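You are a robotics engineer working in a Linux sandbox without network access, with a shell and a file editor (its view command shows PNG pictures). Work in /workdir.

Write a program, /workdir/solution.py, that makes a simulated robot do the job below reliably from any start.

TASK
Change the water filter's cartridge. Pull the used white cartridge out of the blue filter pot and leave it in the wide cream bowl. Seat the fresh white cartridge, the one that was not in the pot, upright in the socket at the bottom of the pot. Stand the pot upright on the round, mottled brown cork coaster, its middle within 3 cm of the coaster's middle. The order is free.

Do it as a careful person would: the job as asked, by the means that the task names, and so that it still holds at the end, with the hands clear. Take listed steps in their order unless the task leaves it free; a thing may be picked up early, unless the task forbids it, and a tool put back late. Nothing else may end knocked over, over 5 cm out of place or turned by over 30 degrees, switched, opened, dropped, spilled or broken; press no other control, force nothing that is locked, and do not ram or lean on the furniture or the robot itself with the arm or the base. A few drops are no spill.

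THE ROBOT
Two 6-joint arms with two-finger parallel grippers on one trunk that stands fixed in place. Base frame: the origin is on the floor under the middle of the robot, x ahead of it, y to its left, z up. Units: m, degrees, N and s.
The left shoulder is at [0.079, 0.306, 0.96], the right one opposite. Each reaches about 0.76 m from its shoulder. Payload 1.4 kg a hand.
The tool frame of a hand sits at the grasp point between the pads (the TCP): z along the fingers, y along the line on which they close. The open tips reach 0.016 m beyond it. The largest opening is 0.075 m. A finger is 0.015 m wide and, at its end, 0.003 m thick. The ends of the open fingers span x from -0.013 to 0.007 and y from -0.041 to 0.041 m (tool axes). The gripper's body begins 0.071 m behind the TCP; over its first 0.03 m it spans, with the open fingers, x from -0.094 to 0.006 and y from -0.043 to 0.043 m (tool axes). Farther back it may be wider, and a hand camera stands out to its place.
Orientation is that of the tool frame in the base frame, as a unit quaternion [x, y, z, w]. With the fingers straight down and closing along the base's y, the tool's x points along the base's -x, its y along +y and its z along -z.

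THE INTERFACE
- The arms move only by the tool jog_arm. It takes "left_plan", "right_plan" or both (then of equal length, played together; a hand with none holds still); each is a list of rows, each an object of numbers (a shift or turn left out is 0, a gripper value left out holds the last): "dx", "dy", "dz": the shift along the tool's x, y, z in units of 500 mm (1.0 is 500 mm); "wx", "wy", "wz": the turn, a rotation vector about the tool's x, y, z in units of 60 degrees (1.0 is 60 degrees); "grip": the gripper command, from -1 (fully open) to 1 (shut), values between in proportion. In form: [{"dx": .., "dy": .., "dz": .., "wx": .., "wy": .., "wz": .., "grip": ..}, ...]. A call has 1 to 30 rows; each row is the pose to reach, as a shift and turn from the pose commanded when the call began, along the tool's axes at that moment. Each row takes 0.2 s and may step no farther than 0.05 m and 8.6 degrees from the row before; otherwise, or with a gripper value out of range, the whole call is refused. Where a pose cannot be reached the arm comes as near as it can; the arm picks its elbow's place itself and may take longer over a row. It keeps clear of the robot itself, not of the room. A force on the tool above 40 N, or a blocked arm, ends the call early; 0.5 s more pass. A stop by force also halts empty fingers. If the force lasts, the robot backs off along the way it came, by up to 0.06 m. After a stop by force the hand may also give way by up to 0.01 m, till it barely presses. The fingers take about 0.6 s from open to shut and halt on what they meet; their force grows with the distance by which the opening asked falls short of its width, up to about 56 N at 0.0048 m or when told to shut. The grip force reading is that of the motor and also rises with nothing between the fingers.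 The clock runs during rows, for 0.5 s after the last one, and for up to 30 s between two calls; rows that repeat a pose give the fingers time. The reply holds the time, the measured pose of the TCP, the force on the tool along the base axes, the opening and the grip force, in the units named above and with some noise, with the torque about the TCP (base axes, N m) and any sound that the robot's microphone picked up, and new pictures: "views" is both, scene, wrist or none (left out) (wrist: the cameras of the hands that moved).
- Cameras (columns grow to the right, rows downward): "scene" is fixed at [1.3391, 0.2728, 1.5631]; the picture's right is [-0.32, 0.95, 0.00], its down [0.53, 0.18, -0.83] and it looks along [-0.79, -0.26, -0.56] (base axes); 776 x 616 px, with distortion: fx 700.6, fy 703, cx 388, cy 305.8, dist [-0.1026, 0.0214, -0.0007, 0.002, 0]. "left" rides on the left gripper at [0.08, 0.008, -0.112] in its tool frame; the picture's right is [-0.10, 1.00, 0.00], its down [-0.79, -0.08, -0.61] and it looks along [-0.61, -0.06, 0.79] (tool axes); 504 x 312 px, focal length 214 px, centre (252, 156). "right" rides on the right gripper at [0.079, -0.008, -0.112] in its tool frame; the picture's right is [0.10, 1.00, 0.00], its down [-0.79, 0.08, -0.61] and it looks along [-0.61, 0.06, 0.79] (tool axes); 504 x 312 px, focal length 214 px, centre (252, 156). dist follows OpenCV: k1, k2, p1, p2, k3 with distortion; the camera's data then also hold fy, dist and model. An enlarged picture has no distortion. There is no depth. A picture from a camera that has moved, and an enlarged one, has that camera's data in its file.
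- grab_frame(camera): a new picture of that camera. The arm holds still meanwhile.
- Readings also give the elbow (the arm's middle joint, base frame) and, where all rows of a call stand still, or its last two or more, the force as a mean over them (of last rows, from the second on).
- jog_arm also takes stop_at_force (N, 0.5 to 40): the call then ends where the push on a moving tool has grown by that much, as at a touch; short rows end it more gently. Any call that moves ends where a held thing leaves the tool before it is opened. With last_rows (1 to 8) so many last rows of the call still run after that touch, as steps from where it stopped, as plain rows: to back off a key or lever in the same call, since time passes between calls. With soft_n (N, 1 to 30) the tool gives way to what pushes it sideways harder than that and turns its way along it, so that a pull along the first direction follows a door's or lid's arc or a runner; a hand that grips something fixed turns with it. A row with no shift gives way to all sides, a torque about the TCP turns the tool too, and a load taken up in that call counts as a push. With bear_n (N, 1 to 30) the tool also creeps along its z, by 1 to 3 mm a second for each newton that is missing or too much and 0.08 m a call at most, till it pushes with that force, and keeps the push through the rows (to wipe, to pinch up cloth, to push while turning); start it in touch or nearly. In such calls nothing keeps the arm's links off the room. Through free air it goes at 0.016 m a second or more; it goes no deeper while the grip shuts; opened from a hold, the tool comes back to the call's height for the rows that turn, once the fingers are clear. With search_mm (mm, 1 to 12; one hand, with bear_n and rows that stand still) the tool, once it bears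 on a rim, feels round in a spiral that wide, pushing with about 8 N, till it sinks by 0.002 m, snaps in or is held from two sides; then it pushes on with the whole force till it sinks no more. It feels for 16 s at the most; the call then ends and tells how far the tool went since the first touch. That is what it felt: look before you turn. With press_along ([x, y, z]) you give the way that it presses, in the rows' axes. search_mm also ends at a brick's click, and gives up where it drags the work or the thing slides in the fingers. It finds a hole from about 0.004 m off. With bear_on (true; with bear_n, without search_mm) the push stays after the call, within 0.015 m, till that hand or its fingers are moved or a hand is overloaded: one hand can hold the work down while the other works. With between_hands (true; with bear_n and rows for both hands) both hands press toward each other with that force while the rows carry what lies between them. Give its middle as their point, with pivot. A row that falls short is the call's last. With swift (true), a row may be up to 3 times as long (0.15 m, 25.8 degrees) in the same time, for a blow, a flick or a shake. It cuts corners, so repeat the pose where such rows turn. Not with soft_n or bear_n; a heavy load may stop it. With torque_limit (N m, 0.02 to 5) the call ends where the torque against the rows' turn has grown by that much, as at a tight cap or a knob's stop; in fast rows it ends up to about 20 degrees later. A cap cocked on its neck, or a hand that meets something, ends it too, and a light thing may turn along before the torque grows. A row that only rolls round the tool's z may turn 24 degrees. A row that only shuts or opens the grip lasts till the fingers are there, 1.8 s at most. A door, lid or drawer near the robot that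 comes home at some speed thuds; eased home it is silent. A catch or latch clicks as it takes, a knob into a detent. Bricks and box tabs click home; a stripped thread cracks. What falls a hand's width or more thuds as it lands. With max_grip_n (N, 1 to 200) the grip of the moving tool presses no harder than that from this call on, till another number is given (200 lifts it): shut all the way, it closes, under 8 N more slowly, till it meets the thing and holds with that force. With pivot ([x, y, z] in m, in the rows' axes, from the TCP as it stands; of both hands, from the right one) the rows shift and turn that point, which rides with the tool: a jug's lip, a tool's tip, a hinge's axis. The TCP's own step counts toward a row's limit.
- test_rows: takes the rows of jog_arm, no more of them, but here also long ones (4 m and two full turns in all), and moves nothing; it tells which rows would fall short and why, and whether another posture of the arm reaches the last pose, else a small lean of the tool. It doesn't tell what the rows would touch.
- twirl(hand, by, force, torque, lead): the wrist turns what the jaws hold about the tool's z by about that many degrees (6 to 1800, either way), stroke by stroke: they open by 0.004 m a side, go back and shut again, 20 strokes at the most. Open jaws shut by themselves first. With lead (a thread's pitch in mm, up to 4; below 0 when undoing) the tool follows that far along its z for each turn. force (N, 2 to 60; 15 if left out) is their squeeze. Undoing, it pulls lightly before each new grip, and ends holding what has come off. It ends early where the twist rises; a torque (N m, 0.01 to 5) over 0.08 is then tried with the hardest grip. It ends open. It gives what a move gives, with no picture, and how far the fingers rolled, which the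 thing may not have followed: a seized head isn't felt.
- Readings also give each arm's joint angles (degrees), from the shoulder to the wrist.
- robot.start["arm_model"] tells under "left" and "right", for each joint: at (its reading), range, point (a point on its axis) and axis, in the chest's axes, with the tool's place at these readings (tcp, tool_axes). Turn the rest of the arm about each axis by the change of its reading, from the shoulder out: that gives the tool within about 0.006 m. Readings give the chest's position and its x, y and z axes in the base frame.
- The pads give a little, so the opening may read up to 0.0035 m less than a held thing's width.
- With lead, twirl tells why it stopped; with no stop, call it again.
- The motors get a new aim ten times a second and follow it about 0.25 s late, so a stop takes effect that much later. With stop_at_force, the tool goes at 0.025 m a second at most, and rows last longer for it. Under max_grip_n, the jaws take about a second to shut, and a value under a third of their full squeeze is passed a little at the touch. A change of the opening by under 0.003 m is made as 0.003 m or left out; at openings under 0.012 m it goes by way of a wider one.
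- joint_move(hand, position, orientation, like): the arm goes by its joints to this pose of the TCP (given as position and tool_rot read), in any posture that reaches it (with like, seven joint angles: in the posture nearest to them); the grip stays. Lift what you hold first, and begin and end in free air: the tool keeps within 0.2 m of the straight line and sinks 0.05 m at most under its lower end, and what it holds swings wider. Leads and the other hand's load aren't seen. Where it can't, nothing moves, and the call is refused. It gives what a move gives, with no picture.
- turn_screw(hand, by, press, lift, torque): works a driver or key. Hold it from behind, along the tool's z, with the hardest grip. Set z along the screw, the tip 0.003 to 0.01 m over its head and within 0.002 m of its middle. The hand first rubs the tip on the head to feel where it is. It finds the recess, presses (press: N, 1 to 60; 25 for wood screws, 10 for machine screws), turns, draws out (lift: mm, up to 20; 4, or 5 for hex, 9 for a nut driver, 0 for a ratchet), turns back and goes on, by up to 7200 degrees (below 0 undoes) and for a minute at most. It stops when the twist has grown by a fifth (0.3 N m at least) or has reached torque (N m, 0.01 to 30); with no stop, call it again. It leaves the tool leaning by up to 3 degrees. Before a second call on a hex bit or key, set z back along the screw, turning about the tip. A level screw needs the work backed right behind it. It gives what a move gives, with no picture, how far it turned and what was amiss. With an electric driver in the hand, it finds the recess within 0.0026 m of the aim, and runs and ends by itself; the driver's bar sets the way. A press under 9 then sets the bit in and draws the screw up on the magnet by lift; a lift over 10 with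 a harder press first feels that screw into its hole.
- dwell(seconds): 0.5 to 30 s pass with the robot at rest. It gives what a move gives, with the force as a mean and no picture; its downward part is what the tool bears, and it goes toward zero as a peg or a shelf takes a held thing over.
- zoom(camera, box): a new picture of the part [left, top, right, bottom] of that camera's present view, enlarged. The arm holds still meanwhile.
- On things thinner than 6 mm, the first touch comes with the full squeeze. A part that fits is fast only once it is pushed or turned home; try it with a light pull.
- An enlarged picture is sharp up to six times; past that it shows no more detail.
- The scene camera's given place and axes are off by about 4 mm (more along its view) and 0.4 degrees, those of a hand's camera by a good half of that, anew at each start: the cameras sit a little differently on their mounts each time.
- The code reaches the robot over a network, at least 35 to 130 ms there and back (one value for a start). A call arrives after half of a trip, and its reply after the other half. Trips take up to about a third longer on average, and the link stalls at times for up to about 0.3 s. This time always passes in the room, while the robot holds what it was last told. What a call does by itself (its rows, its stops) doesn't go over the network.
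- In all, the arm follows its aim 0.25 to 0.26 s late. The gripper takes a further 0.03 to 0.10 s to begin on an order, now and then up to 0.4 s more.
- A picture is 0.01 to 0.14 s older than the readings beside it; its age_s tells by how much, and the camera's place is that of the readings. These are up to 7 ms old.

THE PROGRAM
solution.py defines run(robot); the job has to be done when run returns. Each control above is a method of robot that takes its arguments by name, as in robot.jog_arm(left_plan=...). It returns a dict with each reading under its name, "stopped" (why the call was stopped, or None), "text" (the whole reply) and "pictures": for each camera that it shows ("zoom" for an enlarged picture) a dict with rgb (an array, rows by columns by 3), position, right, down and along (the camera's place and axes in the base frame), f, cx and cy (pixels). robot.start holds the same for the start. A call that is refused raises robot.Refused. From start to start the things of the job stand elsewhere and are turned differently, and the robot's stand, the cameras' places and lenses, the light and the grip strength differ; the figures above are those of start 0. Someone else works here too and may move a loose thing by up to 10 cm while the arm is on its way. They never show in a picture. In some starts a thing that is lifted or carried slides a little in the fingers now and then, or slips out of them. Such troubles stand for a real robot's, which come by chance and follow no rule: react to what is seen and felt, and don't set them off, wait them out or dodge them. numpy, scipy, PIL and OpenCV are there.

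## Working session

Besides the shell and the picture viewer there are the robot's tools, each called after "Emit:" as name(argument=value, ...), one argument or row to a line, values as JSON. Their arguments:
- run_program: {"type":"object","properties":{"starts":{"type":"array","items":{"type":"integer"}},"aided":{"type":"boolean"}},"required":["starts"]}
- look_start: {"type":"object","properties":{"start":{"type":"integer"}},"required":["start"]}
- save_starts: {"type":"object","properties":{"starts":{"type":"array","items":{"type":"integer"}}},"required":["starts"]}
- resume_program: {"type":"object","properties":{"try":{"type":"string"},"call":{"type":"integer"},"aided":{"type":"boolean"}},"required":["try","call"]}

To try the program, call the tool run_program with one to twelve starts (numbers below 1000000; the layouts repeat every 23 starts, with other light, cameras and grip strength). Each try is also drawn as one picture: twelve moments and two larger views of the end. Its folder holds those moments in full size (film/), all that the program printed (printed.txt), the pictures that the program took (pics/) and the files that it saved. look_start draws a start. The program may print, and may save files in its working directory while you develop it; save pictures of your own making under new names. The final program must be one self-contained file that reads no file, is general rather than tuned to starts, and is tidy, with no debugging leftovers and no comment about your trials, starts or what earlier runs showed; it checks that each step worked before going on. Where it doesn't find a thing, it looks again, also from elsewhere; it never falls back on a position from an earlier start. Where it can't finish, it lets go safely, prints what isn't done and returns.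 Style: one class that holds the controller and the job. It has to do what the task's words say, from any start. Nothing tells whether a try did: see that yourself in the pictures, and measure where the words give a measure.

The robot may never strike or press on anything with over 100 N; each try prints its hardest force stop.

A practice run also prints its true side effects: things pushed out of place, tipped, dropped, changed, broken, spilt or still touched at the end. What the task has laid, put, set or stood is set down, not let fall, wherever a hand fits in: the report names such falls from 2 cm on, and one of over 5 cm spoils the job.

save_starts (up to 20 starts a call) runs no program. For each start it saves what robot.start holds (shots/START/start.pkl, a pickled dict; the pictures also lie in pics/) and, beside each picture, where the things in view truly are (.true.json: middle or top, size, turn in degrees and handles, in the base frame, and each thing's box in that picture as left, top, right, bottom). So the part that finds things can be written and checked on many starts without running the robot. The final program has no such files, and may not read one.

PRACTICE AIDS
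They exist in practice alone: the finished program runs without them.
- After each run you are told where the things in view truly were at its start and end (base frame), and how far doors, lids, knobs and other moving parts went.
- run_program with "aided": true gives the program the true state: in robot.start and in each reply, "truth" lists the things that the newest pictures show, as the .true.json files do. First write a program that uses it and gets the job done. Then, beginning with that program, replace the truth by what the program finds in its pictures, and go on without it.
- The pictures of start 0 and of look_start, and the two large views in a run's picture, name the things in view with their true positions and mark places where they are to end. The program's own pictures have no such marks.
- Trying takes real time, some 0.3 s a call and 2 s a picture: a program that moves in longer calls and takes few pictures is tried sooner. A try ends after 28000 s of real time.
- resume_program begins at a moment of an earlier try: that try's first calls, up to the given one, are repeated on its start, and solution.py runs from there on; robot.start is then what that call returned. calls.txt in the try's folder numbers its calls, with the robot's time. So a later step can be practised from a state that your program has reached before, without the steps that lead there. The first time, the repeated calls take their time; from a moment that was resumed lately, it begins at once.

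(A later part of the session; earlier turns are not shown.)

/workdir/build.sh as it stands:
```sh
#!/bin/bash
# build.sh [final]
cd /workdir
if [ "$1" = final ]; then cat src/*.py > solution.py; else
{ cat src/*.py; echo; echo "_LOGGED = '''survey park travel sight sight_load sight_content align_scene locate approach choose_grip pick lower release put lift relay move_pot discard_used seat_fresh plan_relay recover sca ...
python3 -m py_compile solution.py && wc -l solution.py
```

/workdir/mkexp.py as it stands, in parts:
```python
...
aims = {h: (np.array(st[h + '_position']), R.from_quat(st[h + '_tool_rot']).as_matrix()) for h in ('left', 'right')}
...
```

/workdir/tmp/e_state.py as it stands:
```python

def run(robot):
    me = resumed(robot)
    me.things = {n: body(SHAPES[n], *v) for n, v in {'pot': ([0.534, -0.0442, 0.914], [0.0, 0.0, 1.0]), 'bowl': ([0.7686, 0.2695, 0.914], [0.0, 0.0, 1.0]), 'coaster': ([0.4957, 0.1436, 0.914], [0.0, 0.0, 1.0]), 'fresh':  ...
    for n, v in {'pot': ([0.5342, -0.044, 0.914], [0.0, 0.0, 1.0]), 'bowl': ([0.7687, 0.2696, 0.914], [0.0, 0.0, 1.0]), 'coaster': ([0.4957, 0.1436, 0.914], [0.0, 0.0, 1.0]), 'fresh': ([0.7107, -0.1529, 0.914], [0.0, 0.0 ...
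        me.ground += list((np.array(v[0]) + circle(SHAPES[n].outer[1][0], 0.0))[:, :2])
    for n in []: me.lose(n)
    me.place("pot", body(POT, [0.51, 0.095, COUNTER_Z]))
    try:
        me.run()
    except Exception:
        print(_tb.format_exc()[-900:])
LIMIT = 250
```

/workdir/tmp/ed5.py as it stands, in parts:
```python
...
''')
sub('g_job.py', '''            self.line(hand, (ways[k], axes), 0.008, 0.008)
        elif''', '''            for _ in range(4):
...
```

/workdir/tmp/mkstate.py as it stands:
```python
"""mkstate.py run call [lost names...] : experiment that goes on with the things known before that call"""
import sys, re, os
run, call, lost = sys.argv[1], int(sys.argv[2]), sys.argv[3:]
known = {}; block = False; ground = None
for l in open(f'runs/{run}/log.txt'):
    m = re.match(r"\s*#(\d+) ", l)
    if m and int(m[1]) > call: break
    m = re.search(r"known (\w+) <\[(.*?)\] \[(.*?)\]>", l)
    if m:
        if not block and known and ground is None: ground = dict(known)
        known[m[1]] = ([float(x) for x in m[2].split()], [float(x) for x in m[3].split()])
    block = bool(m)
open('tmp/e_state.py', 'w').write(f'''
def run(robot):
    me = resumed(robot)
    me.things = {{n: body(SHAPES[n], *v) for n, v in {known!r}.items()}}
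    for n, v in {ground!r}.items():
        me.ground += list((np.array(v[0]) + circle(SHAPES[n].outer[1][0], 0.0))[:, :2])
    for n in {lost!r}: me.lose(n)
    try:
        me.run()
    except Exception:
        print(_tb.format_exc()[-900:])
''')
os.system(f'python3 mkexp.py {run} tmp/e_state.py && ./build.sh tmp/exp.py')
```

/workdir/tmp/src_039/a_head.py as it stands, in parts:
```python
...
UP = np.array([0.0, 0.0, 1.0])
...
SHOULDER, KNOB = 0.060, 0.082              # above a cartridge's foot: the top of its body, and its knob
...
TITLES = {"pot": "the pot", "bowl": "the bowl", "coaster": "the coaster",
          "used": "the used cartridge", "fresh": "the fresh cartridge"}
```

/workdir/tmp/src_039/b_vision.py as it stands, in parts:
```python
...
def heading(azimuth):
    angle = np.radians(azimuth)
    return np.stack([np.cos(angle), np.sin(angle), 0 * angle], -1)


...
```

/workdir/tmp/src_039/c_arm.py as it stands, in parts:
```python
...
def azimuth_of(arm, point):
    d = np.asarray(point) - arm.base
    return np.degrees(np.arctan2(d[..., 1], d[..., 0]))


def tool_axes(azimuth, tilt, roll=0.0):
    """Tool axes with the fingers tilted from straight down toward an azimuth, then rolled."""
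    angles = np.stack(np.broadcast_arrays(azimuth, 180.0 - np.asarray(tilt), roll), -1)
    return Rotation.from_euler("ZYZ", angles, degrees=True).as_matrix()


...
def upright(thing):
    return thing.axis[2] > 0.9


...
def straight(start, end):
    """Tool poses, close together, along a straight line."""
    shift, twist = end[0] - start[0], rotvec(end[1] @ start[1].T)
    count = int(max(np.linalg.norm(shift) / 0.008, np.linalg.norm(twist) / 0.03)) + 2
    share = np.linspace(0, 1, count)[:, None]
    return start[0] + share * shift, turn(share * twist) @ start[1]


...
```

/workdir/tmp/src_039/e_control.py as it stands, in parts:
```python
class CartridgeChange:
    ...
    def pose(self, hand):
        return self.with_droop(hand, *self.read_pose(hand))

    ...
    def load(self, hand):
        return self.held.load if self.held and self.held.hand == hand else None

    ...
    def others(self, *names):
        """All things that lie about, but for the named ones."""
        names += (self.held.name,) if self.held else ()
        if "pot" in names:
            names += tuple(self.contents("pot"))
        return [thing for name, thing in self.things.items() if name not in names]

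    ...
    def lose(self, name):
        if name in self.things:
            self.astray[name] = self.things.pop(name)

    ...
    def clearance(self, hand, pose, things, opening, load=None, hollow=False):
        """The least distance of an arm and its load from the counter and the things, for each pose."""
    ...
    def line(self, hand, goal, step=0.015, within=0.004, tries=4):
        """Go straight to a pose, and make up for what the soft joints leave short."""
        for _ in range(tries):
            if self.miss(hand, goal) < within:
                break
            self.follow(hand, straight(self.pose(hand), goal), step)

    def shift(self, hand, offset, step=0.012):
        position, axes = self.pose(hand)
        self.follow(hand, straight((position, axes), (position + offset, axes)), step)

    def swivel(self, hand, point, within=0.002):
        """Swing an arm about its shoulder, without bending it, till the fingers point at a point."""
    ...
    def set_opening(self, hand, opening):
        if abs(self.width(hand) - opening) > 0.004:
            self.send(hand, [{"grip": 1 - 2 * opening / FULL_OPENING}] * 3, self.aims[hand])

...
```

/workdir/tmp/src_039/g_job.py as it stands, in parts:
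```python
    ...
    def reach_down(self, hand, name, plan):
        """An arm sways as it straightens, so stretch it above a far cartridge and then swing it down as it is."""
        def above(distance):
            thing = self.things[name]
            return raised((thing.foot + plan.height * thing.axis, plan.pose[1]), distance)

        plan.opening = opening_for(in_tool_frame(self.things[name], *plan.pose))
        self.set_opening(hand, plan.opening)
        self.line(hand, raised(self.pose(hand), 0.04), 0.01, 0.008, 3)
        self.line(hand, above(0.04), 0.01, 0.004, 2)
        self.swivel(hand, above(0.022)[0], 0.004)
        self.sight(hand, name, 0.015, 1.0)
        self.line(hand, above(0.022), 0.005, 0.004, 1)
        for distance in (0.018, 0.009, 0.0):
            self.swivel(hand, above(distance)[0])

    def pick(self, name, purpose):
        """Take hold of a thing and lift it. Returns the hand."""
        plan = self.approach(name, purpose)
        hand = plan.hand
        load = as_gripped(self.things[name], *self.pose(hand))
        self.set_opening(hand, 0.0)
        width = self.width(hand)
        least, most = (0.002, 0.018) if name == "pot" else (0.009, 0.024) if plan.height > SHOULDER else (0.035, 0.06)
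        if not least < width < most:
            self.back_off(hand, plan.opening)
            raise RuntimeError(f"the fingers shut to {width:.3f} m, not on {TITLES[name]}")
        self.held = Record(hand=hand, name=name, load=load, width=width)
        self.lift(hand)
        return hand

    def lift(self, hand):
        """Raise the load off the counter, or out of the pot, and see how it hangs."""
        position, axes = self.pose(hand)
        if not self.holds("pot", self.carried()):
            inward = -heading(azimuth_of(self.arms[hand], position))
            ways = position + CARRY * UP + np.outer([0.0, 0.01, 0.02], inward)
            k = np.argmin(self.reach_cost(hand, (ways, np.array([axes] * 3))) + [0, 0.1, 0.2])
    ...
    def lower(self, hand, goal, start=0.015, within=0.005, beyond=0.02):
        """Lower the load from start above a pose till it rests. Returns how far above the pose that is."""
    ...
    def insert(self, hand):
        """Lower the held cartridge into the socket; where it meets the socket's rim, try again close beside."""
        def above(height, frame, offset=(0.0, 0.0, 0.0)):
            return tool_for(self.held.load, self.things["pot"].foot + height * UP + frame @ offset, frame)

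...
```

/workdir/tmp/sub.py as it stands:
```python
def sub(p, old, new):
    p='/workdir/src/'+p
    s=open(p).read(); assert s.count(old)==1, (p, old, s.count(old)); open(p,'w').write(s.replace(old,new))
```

```bash
cd /workdir; python3 - <<'EOF'
import sys; sys.path.insert(0,'tmp')
from sub import sub
sub('g_job.py', '''        self.line(hand, above(0.022), 0.005, 0.004, 1)
        for distance in (0.018, 0.009, 0.0):
            self.swivel(hand, above(distance)[0])
''', '''        self.line(hand, above(0.022), 0.005, 0.004, 1)
        position, axes = self.pose(hand)
        if upright(self.things[name]) and (above(0.022)[0] - position) @ axes[:, 2] > 0.019:
            self.rake(hand, name)
            raise RuntimeError(f"{TITLES[name]} was beyond the fingertips and had to be drawn nearer")
        for distance in (0.018, 0.009, 0.0):
            self.swivel(hand, above(distance)[0])

    def rake(self, hand, name):
        """Draw a cartridge nearer with the shut fingers on its shoulder; it may lie down toward the arm."""
        foot = self.things[name].foot
        azimuth = azimuth_of(self.arms[hand], foot)
        side = np.copysign(1, self.pose(hand)[1][:, 0] @ heading(azimuth + 90))
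        axes = tool_axes(azimuth - 11 * side, 90.0, 80 * side)
        position = foot + (SHOULDER + 0.006) * UP - 0.027 * axes[:, 2]
        way = straight((position, axes), (position - 0.09 * heading(azimuth), axes))
        if self.clearance(hand, way, self.others(name), 0.0).min() < 0.005:
            raise RuntimeError(f"{TITLES[name]} is out of reach")
        self.line(hand, (position + 0.04 * UP, axes), 0.008, 0.005, 2)
        self.set_opening(hand, 0.0)
        self.lose(name)
        self.lower(hand, (position, axes), beyond=0.008)
        self.shift(hand, -0.09 * heading(azimuth), 0.004)
        self.shift(hand, 0.05 * UP)
''')
EOF
grep -n "> pick fresh" runs/039_start61/log.txt | head -2; n=$(grep -n "> pick fresh" runs/039_start61/log.txt | sed -n 2p | cut -d: -f1); sed -n "$n,$((n+8))p" runs/039_start61/log.txt | grep "#" | cut -c1-100; sed -i 's/python3 mkexp.py {run} tmp\/e_state.py/python3 mkexp.py {run} tmp\/e_state.py {call}/' tmp/mkstate.py; sed -i 's/^_LOGGED//' debug.py; sed -i 's/has_moved let_go/has_moved let_go rake/' build.sh
```

```text
510:      > pick fresh f
598:      > pick fresh f
          #203 jog_arm right n=3 t=323.3 p=[0.1299, -0.5588, 1.115] F=[-0.2, 1.0, -1.1] w=0.0402 g=0
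            #204 jog_arm right n=26 t=329.3 p=[0.6769, -0.1952, 1.0999] F=[-5.5, -0.4, -2.1] w=0.040
            #205 jog_arm right n=2 t=330.3 p=[0.6766, -0.1929, 1.0906] F=[-6.8, -0.9, -2.4] w=0.0402
```

```bash
cd /workdir; sed -n 194,204p runs/039_start61/calls.txt; python3 tmp/mkstate.py 039_start61 202; cat tmp/e_state.py | cut -c1-200
```

```text
194 307.5 s jog_arm
195 310.3 s jog_arm
196 316.8 s jog_arm
197 316.9 s zoom
198 317.1 s zoom
199 317.4 s zoom
200 317.5 s grab_frame
201 317.7 s zoom
202 318.0 s zoom
203 323.3 s jog_arm
204 329.3 s jog_arm
1948 solution.py

def run(robot):
    me = resumed(robot)
    me.things = {n: body(SHAPES[n], *v) for n, v in {'pot': ([0.5107, 0.0901, 0.92], [0.0, 0.0, 1.0]), 'bowl': ([0.8096, 0.1377, 0.914], [0.0, 0.0, 1.0]), 'coaster': ([0.5047, 0.0881, 0.914], [0.0, 0.
    for n, v in {'pot': ([0.5244, -0.1019, 0.914], [0.0, 0.0, 1.0]), 'bowl': ([0.7975, 0.1349, 0.914], [0.0, 0.0, 1.0]), 'coaster': ([0.4949, 0.0858, 0.914], [0.0, 0.0, 1.0]), 'fresh': ([0.7986, -0.14
        me.ground += list((np.array(v[0]) + circle(SHAPES[n].outer[1][0], 0.0))[:, :2])
    for n in []: me.lose(n)
    try:
        me.run()
    except Exception:
        print(_tb.format_exc()[-900:])
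```

Emit:
resume_program(
  try="039_start61",
  call=202,
  aided=true,
)

```text
start 61: the program ran to its end; ended at 702 s after 107 calls; force stops 0; side effects: none; picture: runs/040_start61/film.png
truly, at the start (base frame, m): filter cartridge middle [0.531, -0.1, 0.978], turned -90.0 degrees; stoneware fruit bowl middle [0.807, 0.139, 0.948], turned -12.0 degrees; filter cartridge middle [0.808, -0.14, 0.958], turned 119.0 degrees; water filter pot middle [0.531, -0.1, 0.976], turned -90.0 degrees; cork coaster middle [0.502, 0.089, 0.917], turned -86.0 degrees
truly, at the end (base frame, m): filter cartridge middle [0.773, 0.149, 0.964], turned -107.0 degrees; stoneware fruit bowl middle [0.807, 0.139, 0.948], turned -12.0 degrees; filter cartridge middle [0.817, -0.134, 0.958], turned 109.0 degrees; water filter pot middle [0.509, 0.091, 0.982], turned -96.0 degrees
truly, parts that move: island top drawer slides from 0 (shut) to 440 (open) mm: 0 at the start, 0 to 0 on the way, 0 at the end
Trouble: the right hand did not arrive.
Trouble: the right hand did not arrive.
Trouble: the right hand did not arrive.
Trouble: the right hand did not arrive.
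Trouble: the right hand did not arrive.
Trouble: the right hand did not arrive.
Trouble: the right hand did not arrive.
Trouble: the right hand did not arrive.
Trouble: the right hand did not arrive.
Trouble: the right hand did not arrive.
Trouble: the right hand did not arrive.
Trouble: the right hand did not arrive.
Trouble: the right hand did not arrive.
Trouble: the right hand did not arrive.
Trouble: the right hand did not arrive.
Trouble: the right hand did not arrive.
Trouble: the right hand did not arrive.
Trouble: the right hand did not arrive.
Trouble: the right hand did not arrive.
Trouble: the right hand did not arrive.
Trouble: the right hand did not arrive.
Trouble: the right hand did not arrive.
Trouble: the right hand did not arrive.
Trouble: the right hand did not arrive.
Trouble: the right hand did not arrive.
Not done: the fresh cartridge is not in the socket.
```

```bash
cd /workdir; python3 - <<'EOF'
import pickle
st, calls = pickle.load(open('runs/039_start61/calls.pkl','rb'))
print([(i+1, list(k)[0], r['stopped']) for i,(n,k,r) in enumerate(calls[:202]) if n=='jog_arm' and r['stopped']])
s = open('mkexp.py').read()
s = s.replace('''AIMS = ''', '''            if r['stopped']: aims[h] = (np.array(r[h + '_position']), R.from_quat(r[h + '_tool_rot']).as_matrix())
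AIMS = ''')
open('mkexp.py','w').write(s)
EOF
grep -m6 "#" runs/040_start61/log.txt | cut -c1-130; python3 tmp/mkstate.py 039_start61 202
```

```text
[(31, 'right_plan', 'stopped in row 5 (right hand): the held thing left the tool; the commanded pose is now the measured one'), (52, 'right_plan', 'stopped in row 9 (right hand): the held thing left the tool; the commanded pose is now the measured one'), (111, 'left_plan', 'stopped in row 8 (left hand): the held thing left the tool; the commanded pose is now the measured one')]
          #7 jog_arm right n=3 t=324.5 p=[0.1299, -0.5589, 1.1151] F=[0.0, 1.4, -1.8] w=0.0402 g=0.0 
            #8 jog_arm right n=26 t=330.5 p=[0.5952, -0.4691, 1.1192] F=[-5.1, 0.9, -2.4] w=0.0402 g=0.1 
            #9 jog_arm right n=24 t=335.9 p=[0.6005, -0.4656, 1.1137] F=[4.5, -0.5, 1.6] w=0.0402 g=0.0 
            #10 jog_arm right n=23 t=341.1 p=[0.6006, -0.4653, 1.1166] F=[2.8, 0.1, 1.9] w=0.0402 g=0.0 
            #11 jog_arm right n=23 t=346.4 p=[0.6001, -0.4653, 1.1161] F=[4.9, -1.8, 2.7] w=0.0402 g=0.0 
    #12 jog_arm right n=21 t=351.2 p=[-0.0701, -0.5728, 1.1883] F=[2.0, 1.9, -4.8] w=0.0402 g=0.0 
1948 solution.py
```

Emit:
resume_program(
  try="039_start61",
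  call=202,
  aided=true,
)

```text
start 61: the program ran to its end; ended at 632 s after 172 calls; force stops 0; side effects: none; picture: runs/041_start61/film.png
truly, at the start (base frame, m): filter cartridge middle [0.531, -0.1, 0.978], turned -90.0 degrees; stoneware fruit bowl middle [0.807, 0.139, 0.948], turned -12.0 degrees; filter cartridge middle [0.808, -0.14, 0.958], turned 119.0 degrees; water filter pot middle [0.531, -0.1, 0.976], turned -90.0 degrees; cork coaster middle [0.502, 0.089, 0.917], turned -86.0 degrees
truly, at the end (base frame, m): filter cartridge middle [0.773, 0.149, 0.964], turned -107.0 degrees; stoneware fruit bowl middle [0.807, 0.139, 0.948], turned -12.0 degrees; filter cartridge middle [0.51, 0.09, 0.984], turned 83.0 degrees; water filter pot middle [0.509, 0.091, 0.982], turned -96.0 degrees
truly, parts that move: island top drawer slides from 0 (shut) to 440 (open) mm: 0 at the start, 0 to 0 on the way, 0 at the end; island middle drawer slides from 0 (shut) to 440 (open) mm: 0 at the start, 0 to 0 on the way, 0 at the end
Trouble: the fresh cartridge was beyond the fingertips and had to be drawn nearer.
Trouble: the fresh cartridge slipped out of the fingers.
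The job is done.
```

```bash
cd /workdir && cat build.sh && ./build.sh final && wc -l solution.py && awk 'length > 120' solution.py && python3 -m pyflakes solution.py 2>&1 | head; ls runs | tail -8
```

```text
#!/bin/bash
# build.sh [final]
cd /workdir
if [ "$1" = final ]; then cat src/*.py > solution.py; else
{ cat src/*.py; echo; echo "_LOGGED = '''survey park travel sight sight_load sight_content align_scene locate approach choose_grip pick lower release put lift relay move_pot discard_used seat_fresh plan_relay recover scan scan_pot carry insert has_moved let_go rake'''.split()"; cat debug.py; [ -n "$1" ] && cat "$1"; } > solution.py; fi
python3 -m py_compile solution.py && wc -l solution.py
1782 solution.py
1782 solution.py
python3.13: No module named pyflakes
037_start38
038_start38
039_start15
039_start27
039_start50
039_start61
040_start61
041_start61
```

View /workdir/runs/041_start61/film.png

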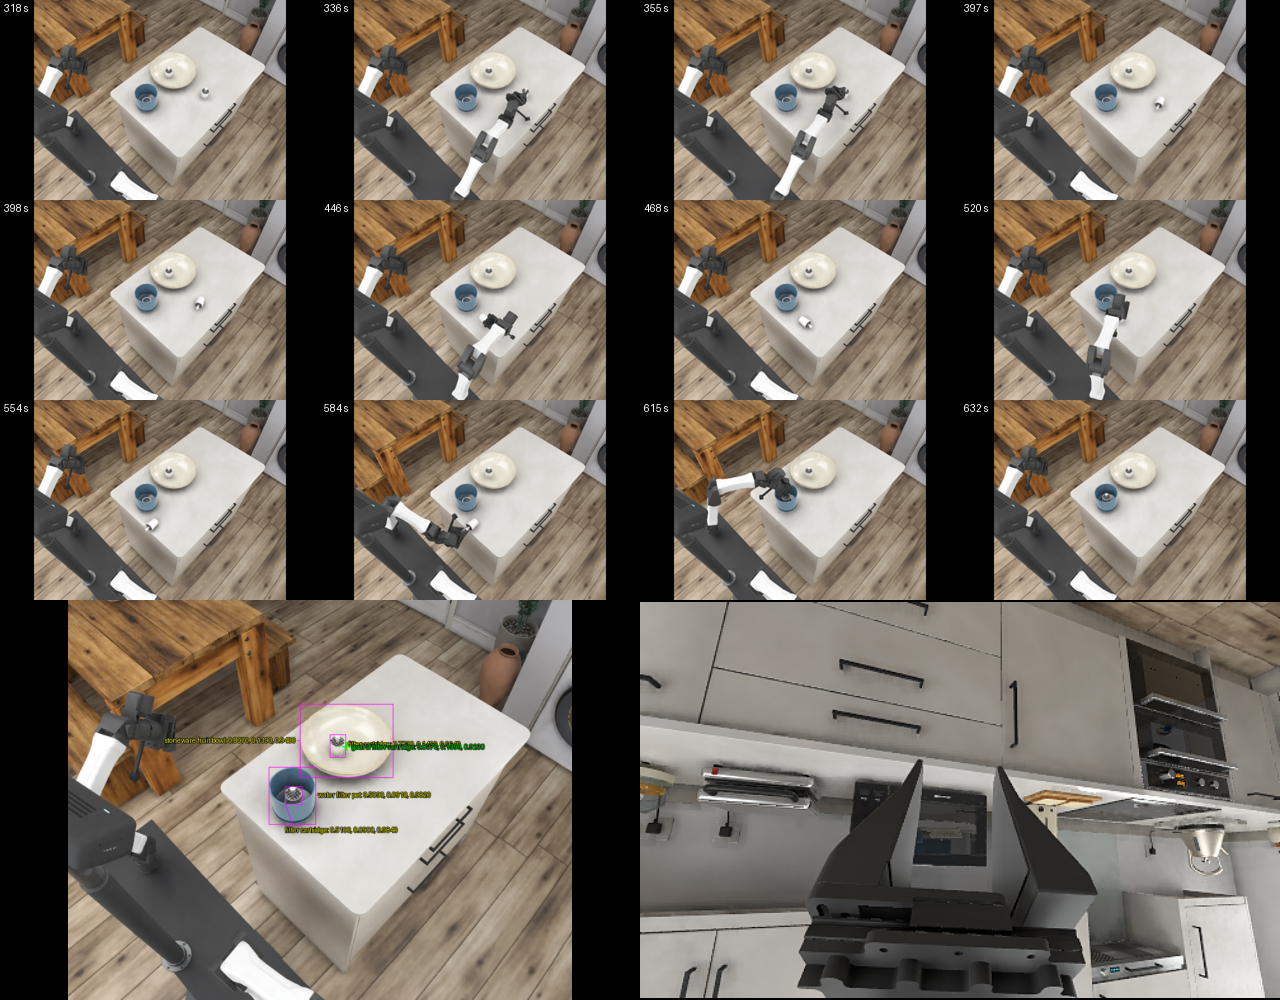

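Emit:
run_program(
  starts=[101,102,103,104,105,106,107,108,109,110],
)

```text
start 101: the program ran to its end; ended at 283 s after 208 calls; force stops 0; side effects: none; picture: runs/042_start101/film.png
truly, at the start (base frame, m): filter cartridge middle [0.52, 0.015, 0.978], turned -90.0 degrees; stoneware fruit bowl middle [0.799, 0.209, 0.948], turned 9.0 degrees; filter cartridge middle [0.642, -0.223, 0.958], turned -20.0 degrees; cartridge seat in the filter pot top [0.52, 0.015, 0.933], turned -90.0 degrees; water filter pot middle [0.52, 0.015, 0.976], turned -90.0 degrees; cork coaster middle [0.462, 0.165, 0.917], turned -62.0 degrees
truly, at the end (base frame, m): filter cartridge middle [0.744, 0.217, 0.964], turned -60.0 degrees; stoneware fruit bowl middle [0.799, 0.209, 0.948], turned 9.0 degrees; filter cartridge middle [0.464, 0.161, 0.984], turned 34.0 degrees; cartridge seat in the filter pot top [0.463, 0.162, 0.939], turned -56.0 degrees; water filter pot middle [0.464, 0.162, 0.982], turned -56.0 degrees; cork coaster middle [0.46, 0.172, 0.917], turned -65.0 degrees
truly, parts that move: island top drawer slides from 0 (shut) to 440 (open) mm: 0 at the start, 0 to 0 on the way, 0 at the end
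Trouble: the pot slipped out of the fingers.
Trouble: stopped in row 6 (left hand): the held thing left the tool; the commanded pose is now the measured one.
Trouble: the fresh cartridge is not where it was seen.
The job is done.

start 102: the program ran to its end; ended at 199 s after 145 calls; force stops 0; side effects: none; picture: runs/042_start102/film.png
truly, at the start (base frame, m): filter cartridge middle [0.471, -0.45, 0.978], turned -90.0 degrees; stoneware fruit bowl middle [0.757, -0.266, 0.948], turned 90.0 degrees; filter cartridge middle [0.68, -0.551, 0.958], turned -36.0 degrees; water filter pot middle [0.471, -0.45, 0.976], turned -90.0 degrees; cork coaster middle [0.411, -0.292, 0.917], turned 109.0 degrees
truly, at the end (base frame, m): filter cartridge middle [0.72, -0.268, 0.964], turned -73.0 degrees; stoneware fruit bowl middle [0.757, -0.266, 0.948], turned 90.0 degrees; filter cartridge middle [0.418, -0.285, 0.984], turned -11.0 degrees; cartridge seat in the filter pot top [0.416, -0.285, 0.939], turned -64.0 degrees; water filter pot middle [0.416, -0.285, 0.982], turned -64.0 degrees
truly, parts that move: island top drawer slides from 0 (shut) to 440 (open) mm: 0 at the start, 0 to 0 on the way, 0 at the end
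The job is done.

start 103: the program ran to its end; ended at 224 s after 166 calls; force stops 0; side effects: none; picture: runs/042_start103/film.png
truly, at the start (base frame, m): filter cartridge middle [0.57, -0.095, 0.978], turned -90.0 degrees; stoneware fruit bowl middle [0.746, 0.211, 0.948], turned -93.0 degrees; filter cartridge middle [0.667, -0.217, 0.958], turned -64.0 degrees; water filter pot middle [0.57, -0.095, 0.976], turned -90.0 degrees; cork coaster middle [0.494, 0.148, 0.917], turned 68.0 degrees
truly, at the end (base frame, m): filter cartridge middle [0.708, 0.214, 0.964], turned -66.0 degrees; stoneware fruit bowl middle [0.746, 0.211, 0.948], turned -93.0 degrees; filter cartridge middle [0.499, 0.146, 0.984], turned -27.0 degrees; water filter pot middle [0.497, 0.146, 0.982], turned -76.0 degrees; cork coaster middle [0.494, 0.148, 0.917], turned 68.0 degrees
truly, parts that move: island top drawer slides from 0 (shut) to 440 (open) mm: 0 at the start, 0 to 0 on the way, 0 at the end
The job is done.

start 104: the program ran to its end; ended at 196 s after 149 calls; force stops 0; side effects: none; picture: runs/042_start104/film.png
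truly, at the start (base frame, m): filter cartridge middle [0.436, 0.0, 0.978], turned -90.0 degrees; stoneware fruit bowl middle [0.746, 0.256, 0.948], turned -113.0 degrees; filter cartridge middle [0.599, -0.042, 0.958], turned -139.0 degrees; cartridge seat in the filter pot top [0.436, 0.0, 0.933], turned -90.0 degrees; water filter pot middle [0.436, 0.0, 0.976], turned -90.0 degrees; cork coaster middle [0.404, 0.204, 0.917], turned -26.0 degrees
truly, at the end (base frame, m): filter cartridge middle [0.716, 0.252, 0.964], turned -64.0 degrees; stoneware fruit bowl middle [0.746, 0.256, 0.948], turned -113.0 degrees; filter cartridge middle [0.411, 0.205, 0.984], turned -122.0 degrees; cartridge seat in the filter pot top [0.409, 0.205, 0.939], turned -69.0 degrees; water filter pot middle [0.409, 0.205, 0.982], turned -69.0 degrees; cork coaster middle [0.404, 0.204, 0.917], turned -26.0 degrees
truly, parts that move: island top drawer slides from 0 (shut) to 440 (open) mm: 0 at the start, 0 to 0 on the way, 0 at the end
Trouble: the fresh cartridge slipped out of the fingers.
The job is done.

start 105: the program ran to its end; ended at 290 s after 158 calls; force stops 0; side effects: none; picture: runs/042_start105/film.png
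truly, at the start (base frame, m): filter cartridge middle [0.611, 0.0, 0.978], turned -90.0 degrees; stoneware fruit bowl middle [0.918, 0.255, 0.948], turned -72.0 degrees; filter cartridge middle [0.659, -0.17, 0.958], turned 112.0 degrees; cartridge seat in the filter pot top [0.611, 0.0, 0.933], turned -90.0 degrees; water filter pot middle [0.611, 0.0, 0.976], turned -90.0 degrees; cork coaster middle [0.533, 0.219, 0.917], turned 159.0 degrees
truly, at the end (base frame, m): filter cartridge middle [0.809, 0.241, 0.962], turned -78.0 degrees; stoneware fruit bowl middle [0.918, 0.255, 0.948], turned -72.0 degrees; filter cartridge middle [0.659, -0.17, 0.958], turned 112.0 degrees; water filter pot middle [0.523, 0.223, 0.982], turned -25.0 degrees
truly, parts that move: island top drawer slides from 0 (shut) to 440 (open) mm: 0 at the start, 0 to 0 on the way, 0 at the end
Not found: the used cartridge.
Not done: the used cartridge is not in the bowl.
Not done: the fresh cartridge is not in the socket.

start 106: the program ran to its end; ended at 531 s after 370 calls; force stops 0; side effects: none; picture: runs/042_start106/film.png
truly, at the start (base frame, m): filter cartridge middle [0.511, -0.2, 0.978], turned -90.0 degrees; stoneware fruit bowl middle [0.735, 0.075, 0.948], turned -5.0 degrees; filter cartridge middle [0.684, -0.257, 0.958], turned 161.0 degrees; water filter pot middle [0.511, -0.2, 0.976], turned -90.0 degrees; cork coaster middle [0.47, 0.002, 0.917], turned -20.0 degrees
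truly, at the end (base frame, m): filter cartridge middle [0.671, 0.1, 0.964], turned -40.0 degrees; stoneware fruit bowl middle [0.735, 0.075, 0.948], turned -5.0 degrees; filter cartridge middle [0.477, 0.008, 0.984], turned 109.0 degrees; water filter pot middle [0.476, 0.007, 0.982], turned -54.0 degrees
truly, parts that move: island top drawer slides from 0 (shut) to 440 (open) mm: 0 at the start, 0 to 0 on the way, 0 at the end
Trouble: the fresh cartridge slipped out of the fingers.
Trouble: the fresh cartridge slipped out of the fingers.
Trouble: the fresh cartridge slipped out of the fingers.
Trouble: the fresh cartridge slipped out of the fingers.
Trouble: the fresh cartridge is not where it was seen.
The job is done.

start 107: the program ran to its end; ended at 267 s after 191 calls; force stops 0; side effects: none; picture: runs/042_start107/film.png
truly, at the start (base frame, m): filter cartridge middle [0.531, -0.1, 0.978], turned -90.0 degrees; stoneware fruit bowl middle [0.807, 0.139, 0.948], turned -12.0 degrees; filter cartridge middle [0.808, -0.14, 0.958], turned 119.0 degrees; water filter pot middle [0.531, -0.1, 0.976], turned -90.0 degrees; cork coaster middle [0.502, 0.089, 0.917], turned -86.0 degrees
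truly, at the end (base frame, m): filter cartridge middle [0.772, 0.147, 0.964], turned -48.0 degrees; stoneware fruit bowl middle [0.807, 0.139, 0.948], turned -12.0 degrees; filter cartridge middle [0.504, 0.089, 0.984], turned 139.0 degrees; water filter pot middle [0.503, 0.089, 0.982], turned -68.0 degrees; cork coaster middle [0.502, 0.089, 0.917], turned -86.0 degrees
truly, parts that move: island top drawer slides from 0 (shut) to 440 (open) mm: 0 at the start, 0 to 0 on the way, 0 at the end
The job is done.

start 108: the program ran to its end; ended at 193 s after 135 calls; force stops 0; side effects: none; picture: runs/042_start108/film.png
truly, at the start (base frame, m): filter cartridge middle [0.52, 0.03, 0.978], turned -90.0 degrees; stoneware fruit bowl middle [0.818, 0.306, 0.948], turned -87.0 degrees; filter cartridge middle [0.681, -0.095, 0.958], turned 89.0 degrees; water filter pot middle [0.52, 0.03, 0.976], turned -90.0 degrees; cork coaster middle [0.412, 0.204, 0.917], turned 36.0 degrees
truly, at the end (base frame, m): filter cartridge middle [0.771, 0.297, 0.964], turned -49.0 degrees; stoneware fruit bowl middle [0.818, 0.306, 0.948], turned -87.0 degrees; filter cartridge middle [0.416, 0.206, 0.984], turned 125.0 degrees; water filter pot middle [0.415, 0.205, 0.982], turned -69.0 degrees
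truly, parts that move: island top drawer slides from 0 (shut) to 440 (open) mm: 0 at the start, 0 to 0 on the way, 0 at the end
The job is done.

start 109: the program ran to its end; ended at 200 s after 153 calls; force stops 0; side effects: none; picture: runs/042_start109/film.png
truly, at the start (base frame, m): filter cartridge middle [0.428, -0.05, 0.978], turned -90.0 degrees; stoneware fruit bowl middle [0.647, 0.209, 0.948], turned -93.0 degrees; filter cartridge middle [0.71, -0.138, 0.958], turned 142.0 degrees; water filter pot middle [0.428, -0.05, 0.976], turned -90.0 degrees; cork coaster middle [0.39, 0.148, 0.917], turned -4.0 degrees
truly, at the end (base frame, m): filter cartridge middle [0.618, 0.211, 0.964], turned -55.0 degrees; stoneware fruit bowl middle [0.647, 0.209, 0.948], turned -93.0 degrees; filter cartridge middle [0.393, 0.15, 0.984], turned -172.0 degrees; cartridge seat in the filter pot top [0.392, 0.149, 0.939], turned -69.0 degrees; water filter pot middle [0.392, 0.149, 0.982], turned -69.0 degrees; cork coaster middle [0.39, 0.148, 0.917], turned -4.0 degrees
truly, parts that move: island top drawer slides from 0 (shut) to 440 (open) mm: 0 at the start, 0 to 0 on the way, 0 at the end
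Trouble: the fresh cartridge is not where it was seen.
The job is done.

start 110: the program ran to its end; ended at 226 s after 151 calls; force stops 0; side effects: none; picture: runs/042_start110/film.png
truly, at the start (base frame, m): filter cartridge middle [0.52, 0.038, 0.978], turned -90.0 degrees; stoneware fruit bowl middle [0.718, 0.316, 0.948], turned 88.0 degrees; filter cartridge middle [0.641, -0.005, 0.958], turned 29.0 degrees; cartridge seat in the filter pot top [0.52, 0.038, 0.933], turned -90.0 degrees; water filter pot middle [0.52, 0.038, 0.976], turned -90.0 degrees; cork coaster middle [0.449, 0.201, 0.917], turned 80.0 degrees
truly, at the end (base frame, m): filter cartridge middle [0.688, 0.307, 0.964], turned -59.0 degrees; stoneware fruit bowl middle [0.718, 0.316, 0.948], turned 88.0 degrees; filter cartridge middle [0.453, 0.199, 0.984], turned 42.0 degrees; water filter pot middle [0.452, 0.2, 0.982], turned -74.0 degrees; cork coaster middle [0.45, 0.201, 0.917], turned 80.0 degrees
truly, parts that move: island top drawer slides from 0 (shut) to 440 (open) mm: 0 at the start, 0 to 0 on the way, 0 at the end
The job is done.
```

View /workdir/runs/042_start105/film.png

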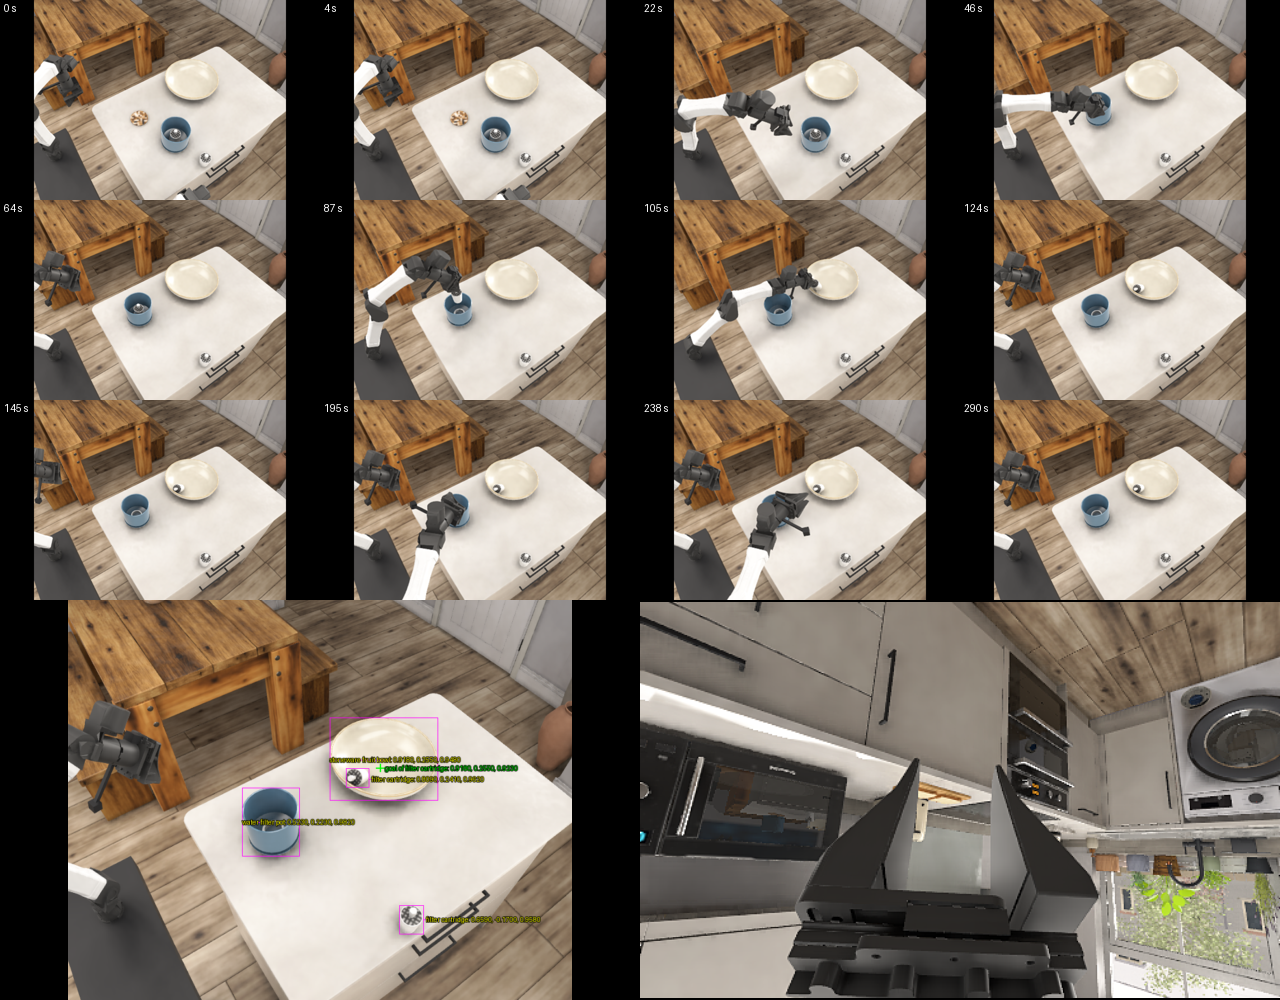

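```bash
cd /workdir && cp solution.py tmp/solution_042.py && cp -r src tmp/src_042 && ls runs/042_start105 runs/042_start105/pics | head -150 | tr '\n' ' '; echo; tail -70 runs/042_start105/calls.txt | cut -c1-150
```

```text
runs/042_start105: calls.txt film film.png pics printed.txt solution.py  runs/042_start105/pics: 000_left.json 000_left.png 000_right.json 000_right.png 000_scene.json 000_scene.png 001_scene.json 001_scene.png 002_zoom.json 002_zoom.png 003_scene.json 003_scene.png 004_zoom.json 004_zoom.png 005_scene.json 005_scene.png 006_zoom.json 006_zoom.png 007_scene.json 007_scene.png 008_zoom.json 008_zoom.png 013_zoom.json 013_zoom.png 014_zoom.json 014_zoom.png 015_zoom.json 015_zoom.png 016_zoom.json 016_zoom.png 020_zoom.json 020_zoom.png 021_zoom.json 021_zoom.png 024_zoom.json 024_zoom.png 033_zoom.json 033_zoom.png 037_zoom.json 037_zoom.png 038_zoom.json 038_zoom.png 057_zoom.json 057_zoom.png 058_zoom.json 058_zoom.png 059_zoom.json 059_zoom.png 060_scene.json 060_scene.png 061_zoom.json 061_zoom.png 063_zoom.json 063_zoom.png 066_zoom.json 066_zoom.png 077_zoom.json 077_zoom.png 080_zoom.json 080_zoom.png 081_zoom.json 081_zoom.png 101_zoom.json 101_zoom.png 102_zoom.json 102_zoom.png 103_zoom.json 103_zoom.png 104_scene.json 104_scene.png 105_zoom.json 105_zoom.png 106_zoom.json 106_zoom.png 107_scene.json 107_scene.png 108_zoom.json 108_zoom.png 109_zoom.json 109_zoom.png 110_zoom.json 110_zoom.png 111_zoom.json 111_zoom.png 113_zoom.json 113_zoom.png 114_zoom.json 114_zoom.png 117_zoom.json 117_zoom.png 118_zoom.json 118_zoom.png 119_zoom.json 119_zoom.png 120_scene.json 120_scene.png 121_zoom.json 121_zoom.png 122_scene.json 122_scene.png 123_zoom.json 123_zoom.png 124_zoom.json 124_zoom.png 125_zoom.json 125_zoom.png 126_zoom.json 126_zoom.png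 127_zoom.json 127_zoom.png 129_zoom.json 129_zoom.png 130_zoom.json 130_zoom.png 131_zoom.json 131_zoom.png 135_zoom.json 135_zoom.png 136_left.json 136_left.png 137_zoom.json 137_zoom.png 138_zoom.json 138_zoom.png 139_zoom.json 139_zoom.png 142_zoom.json 142_zoom.png 147_zoom.json 147_zoom.png 148_right.json 148_right.png 149_zoom.json 149_zoom.png 150_zoom.json 150_zoom.png 151_zoom.json 151_zoom.png 154_zoom.json 154_zoom.png 156_left.json 
89 126.8 s zoom
90 127.0 s zoom
91 139.7 s zoom
92 139.9 s zoom
93 140.1 s zoom
94 142.3 s jog_arm
95 144.3 s jog_arm
96 144.4 s zoom
97 144.6 s zoom
98 144.7 s zoom
99 144.8 s grab_frame
100 145.0 s zoom
101 145.2 s grab_frame
102 146.3 s zoom
103 147.9 s zoom
104 148.1 s zoom
105 148.3 s zoom
106 161.8 s zoom
107 162.0 s zoom
108 162.2 s zoom
109 162.5 s zoom
110 164.0 s jog_arm
111 170.6 s jog_arm
112 170.6 s zoom
113 170.8 s grab_frame
114 178.8 s zoom
115 179.2 s zoom
116 179.8 s zoom
117 186.1 s jog_arm
118 186.2 s zoom
119 187.7 s jog_arm
120 194.6 s jog_arm
121 195.8 s jog_arm
122 195.8 s zoom
123 196.4 s grab_frame
124 200.8 s zoom
125 201.3 s zoom
126 201.8 s zoom
127 208.5 s jog_arm
128 208.6 s zoom
129 213.7 s jog_arm
130 213.7 s grab_frame
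131 214.8 s zoom
132 216.4 s zoom
133 216.5 s zoom
134 216.7 s zoom
135 225.7 s zoom
136 225.8 s zoom
137 226.0 s zoom
138 230.9 s jog_arm
139 236.8 s jog_arm
140 236.9 s grab_frame
141 237.9 s zoom
142 239.0 s zoom
143 239.1 s zoom
144 246.9 s zoom
145 247.0 s zoom
146 247.2 s zoom
147 253.1 s jog_arm
148 257.4 s jog_arm
149 257.4 s grab_frame
150 268.0 s zoom
151 268.2 s zoom
152 268.3 s zoom
153 272.0 s jog_arm
154 275.9 s jog_arm
155 276.0 s grab_frame
156 277.0 s zoom
157 278.1 s zoom
158 290.1 s jog_arm
```

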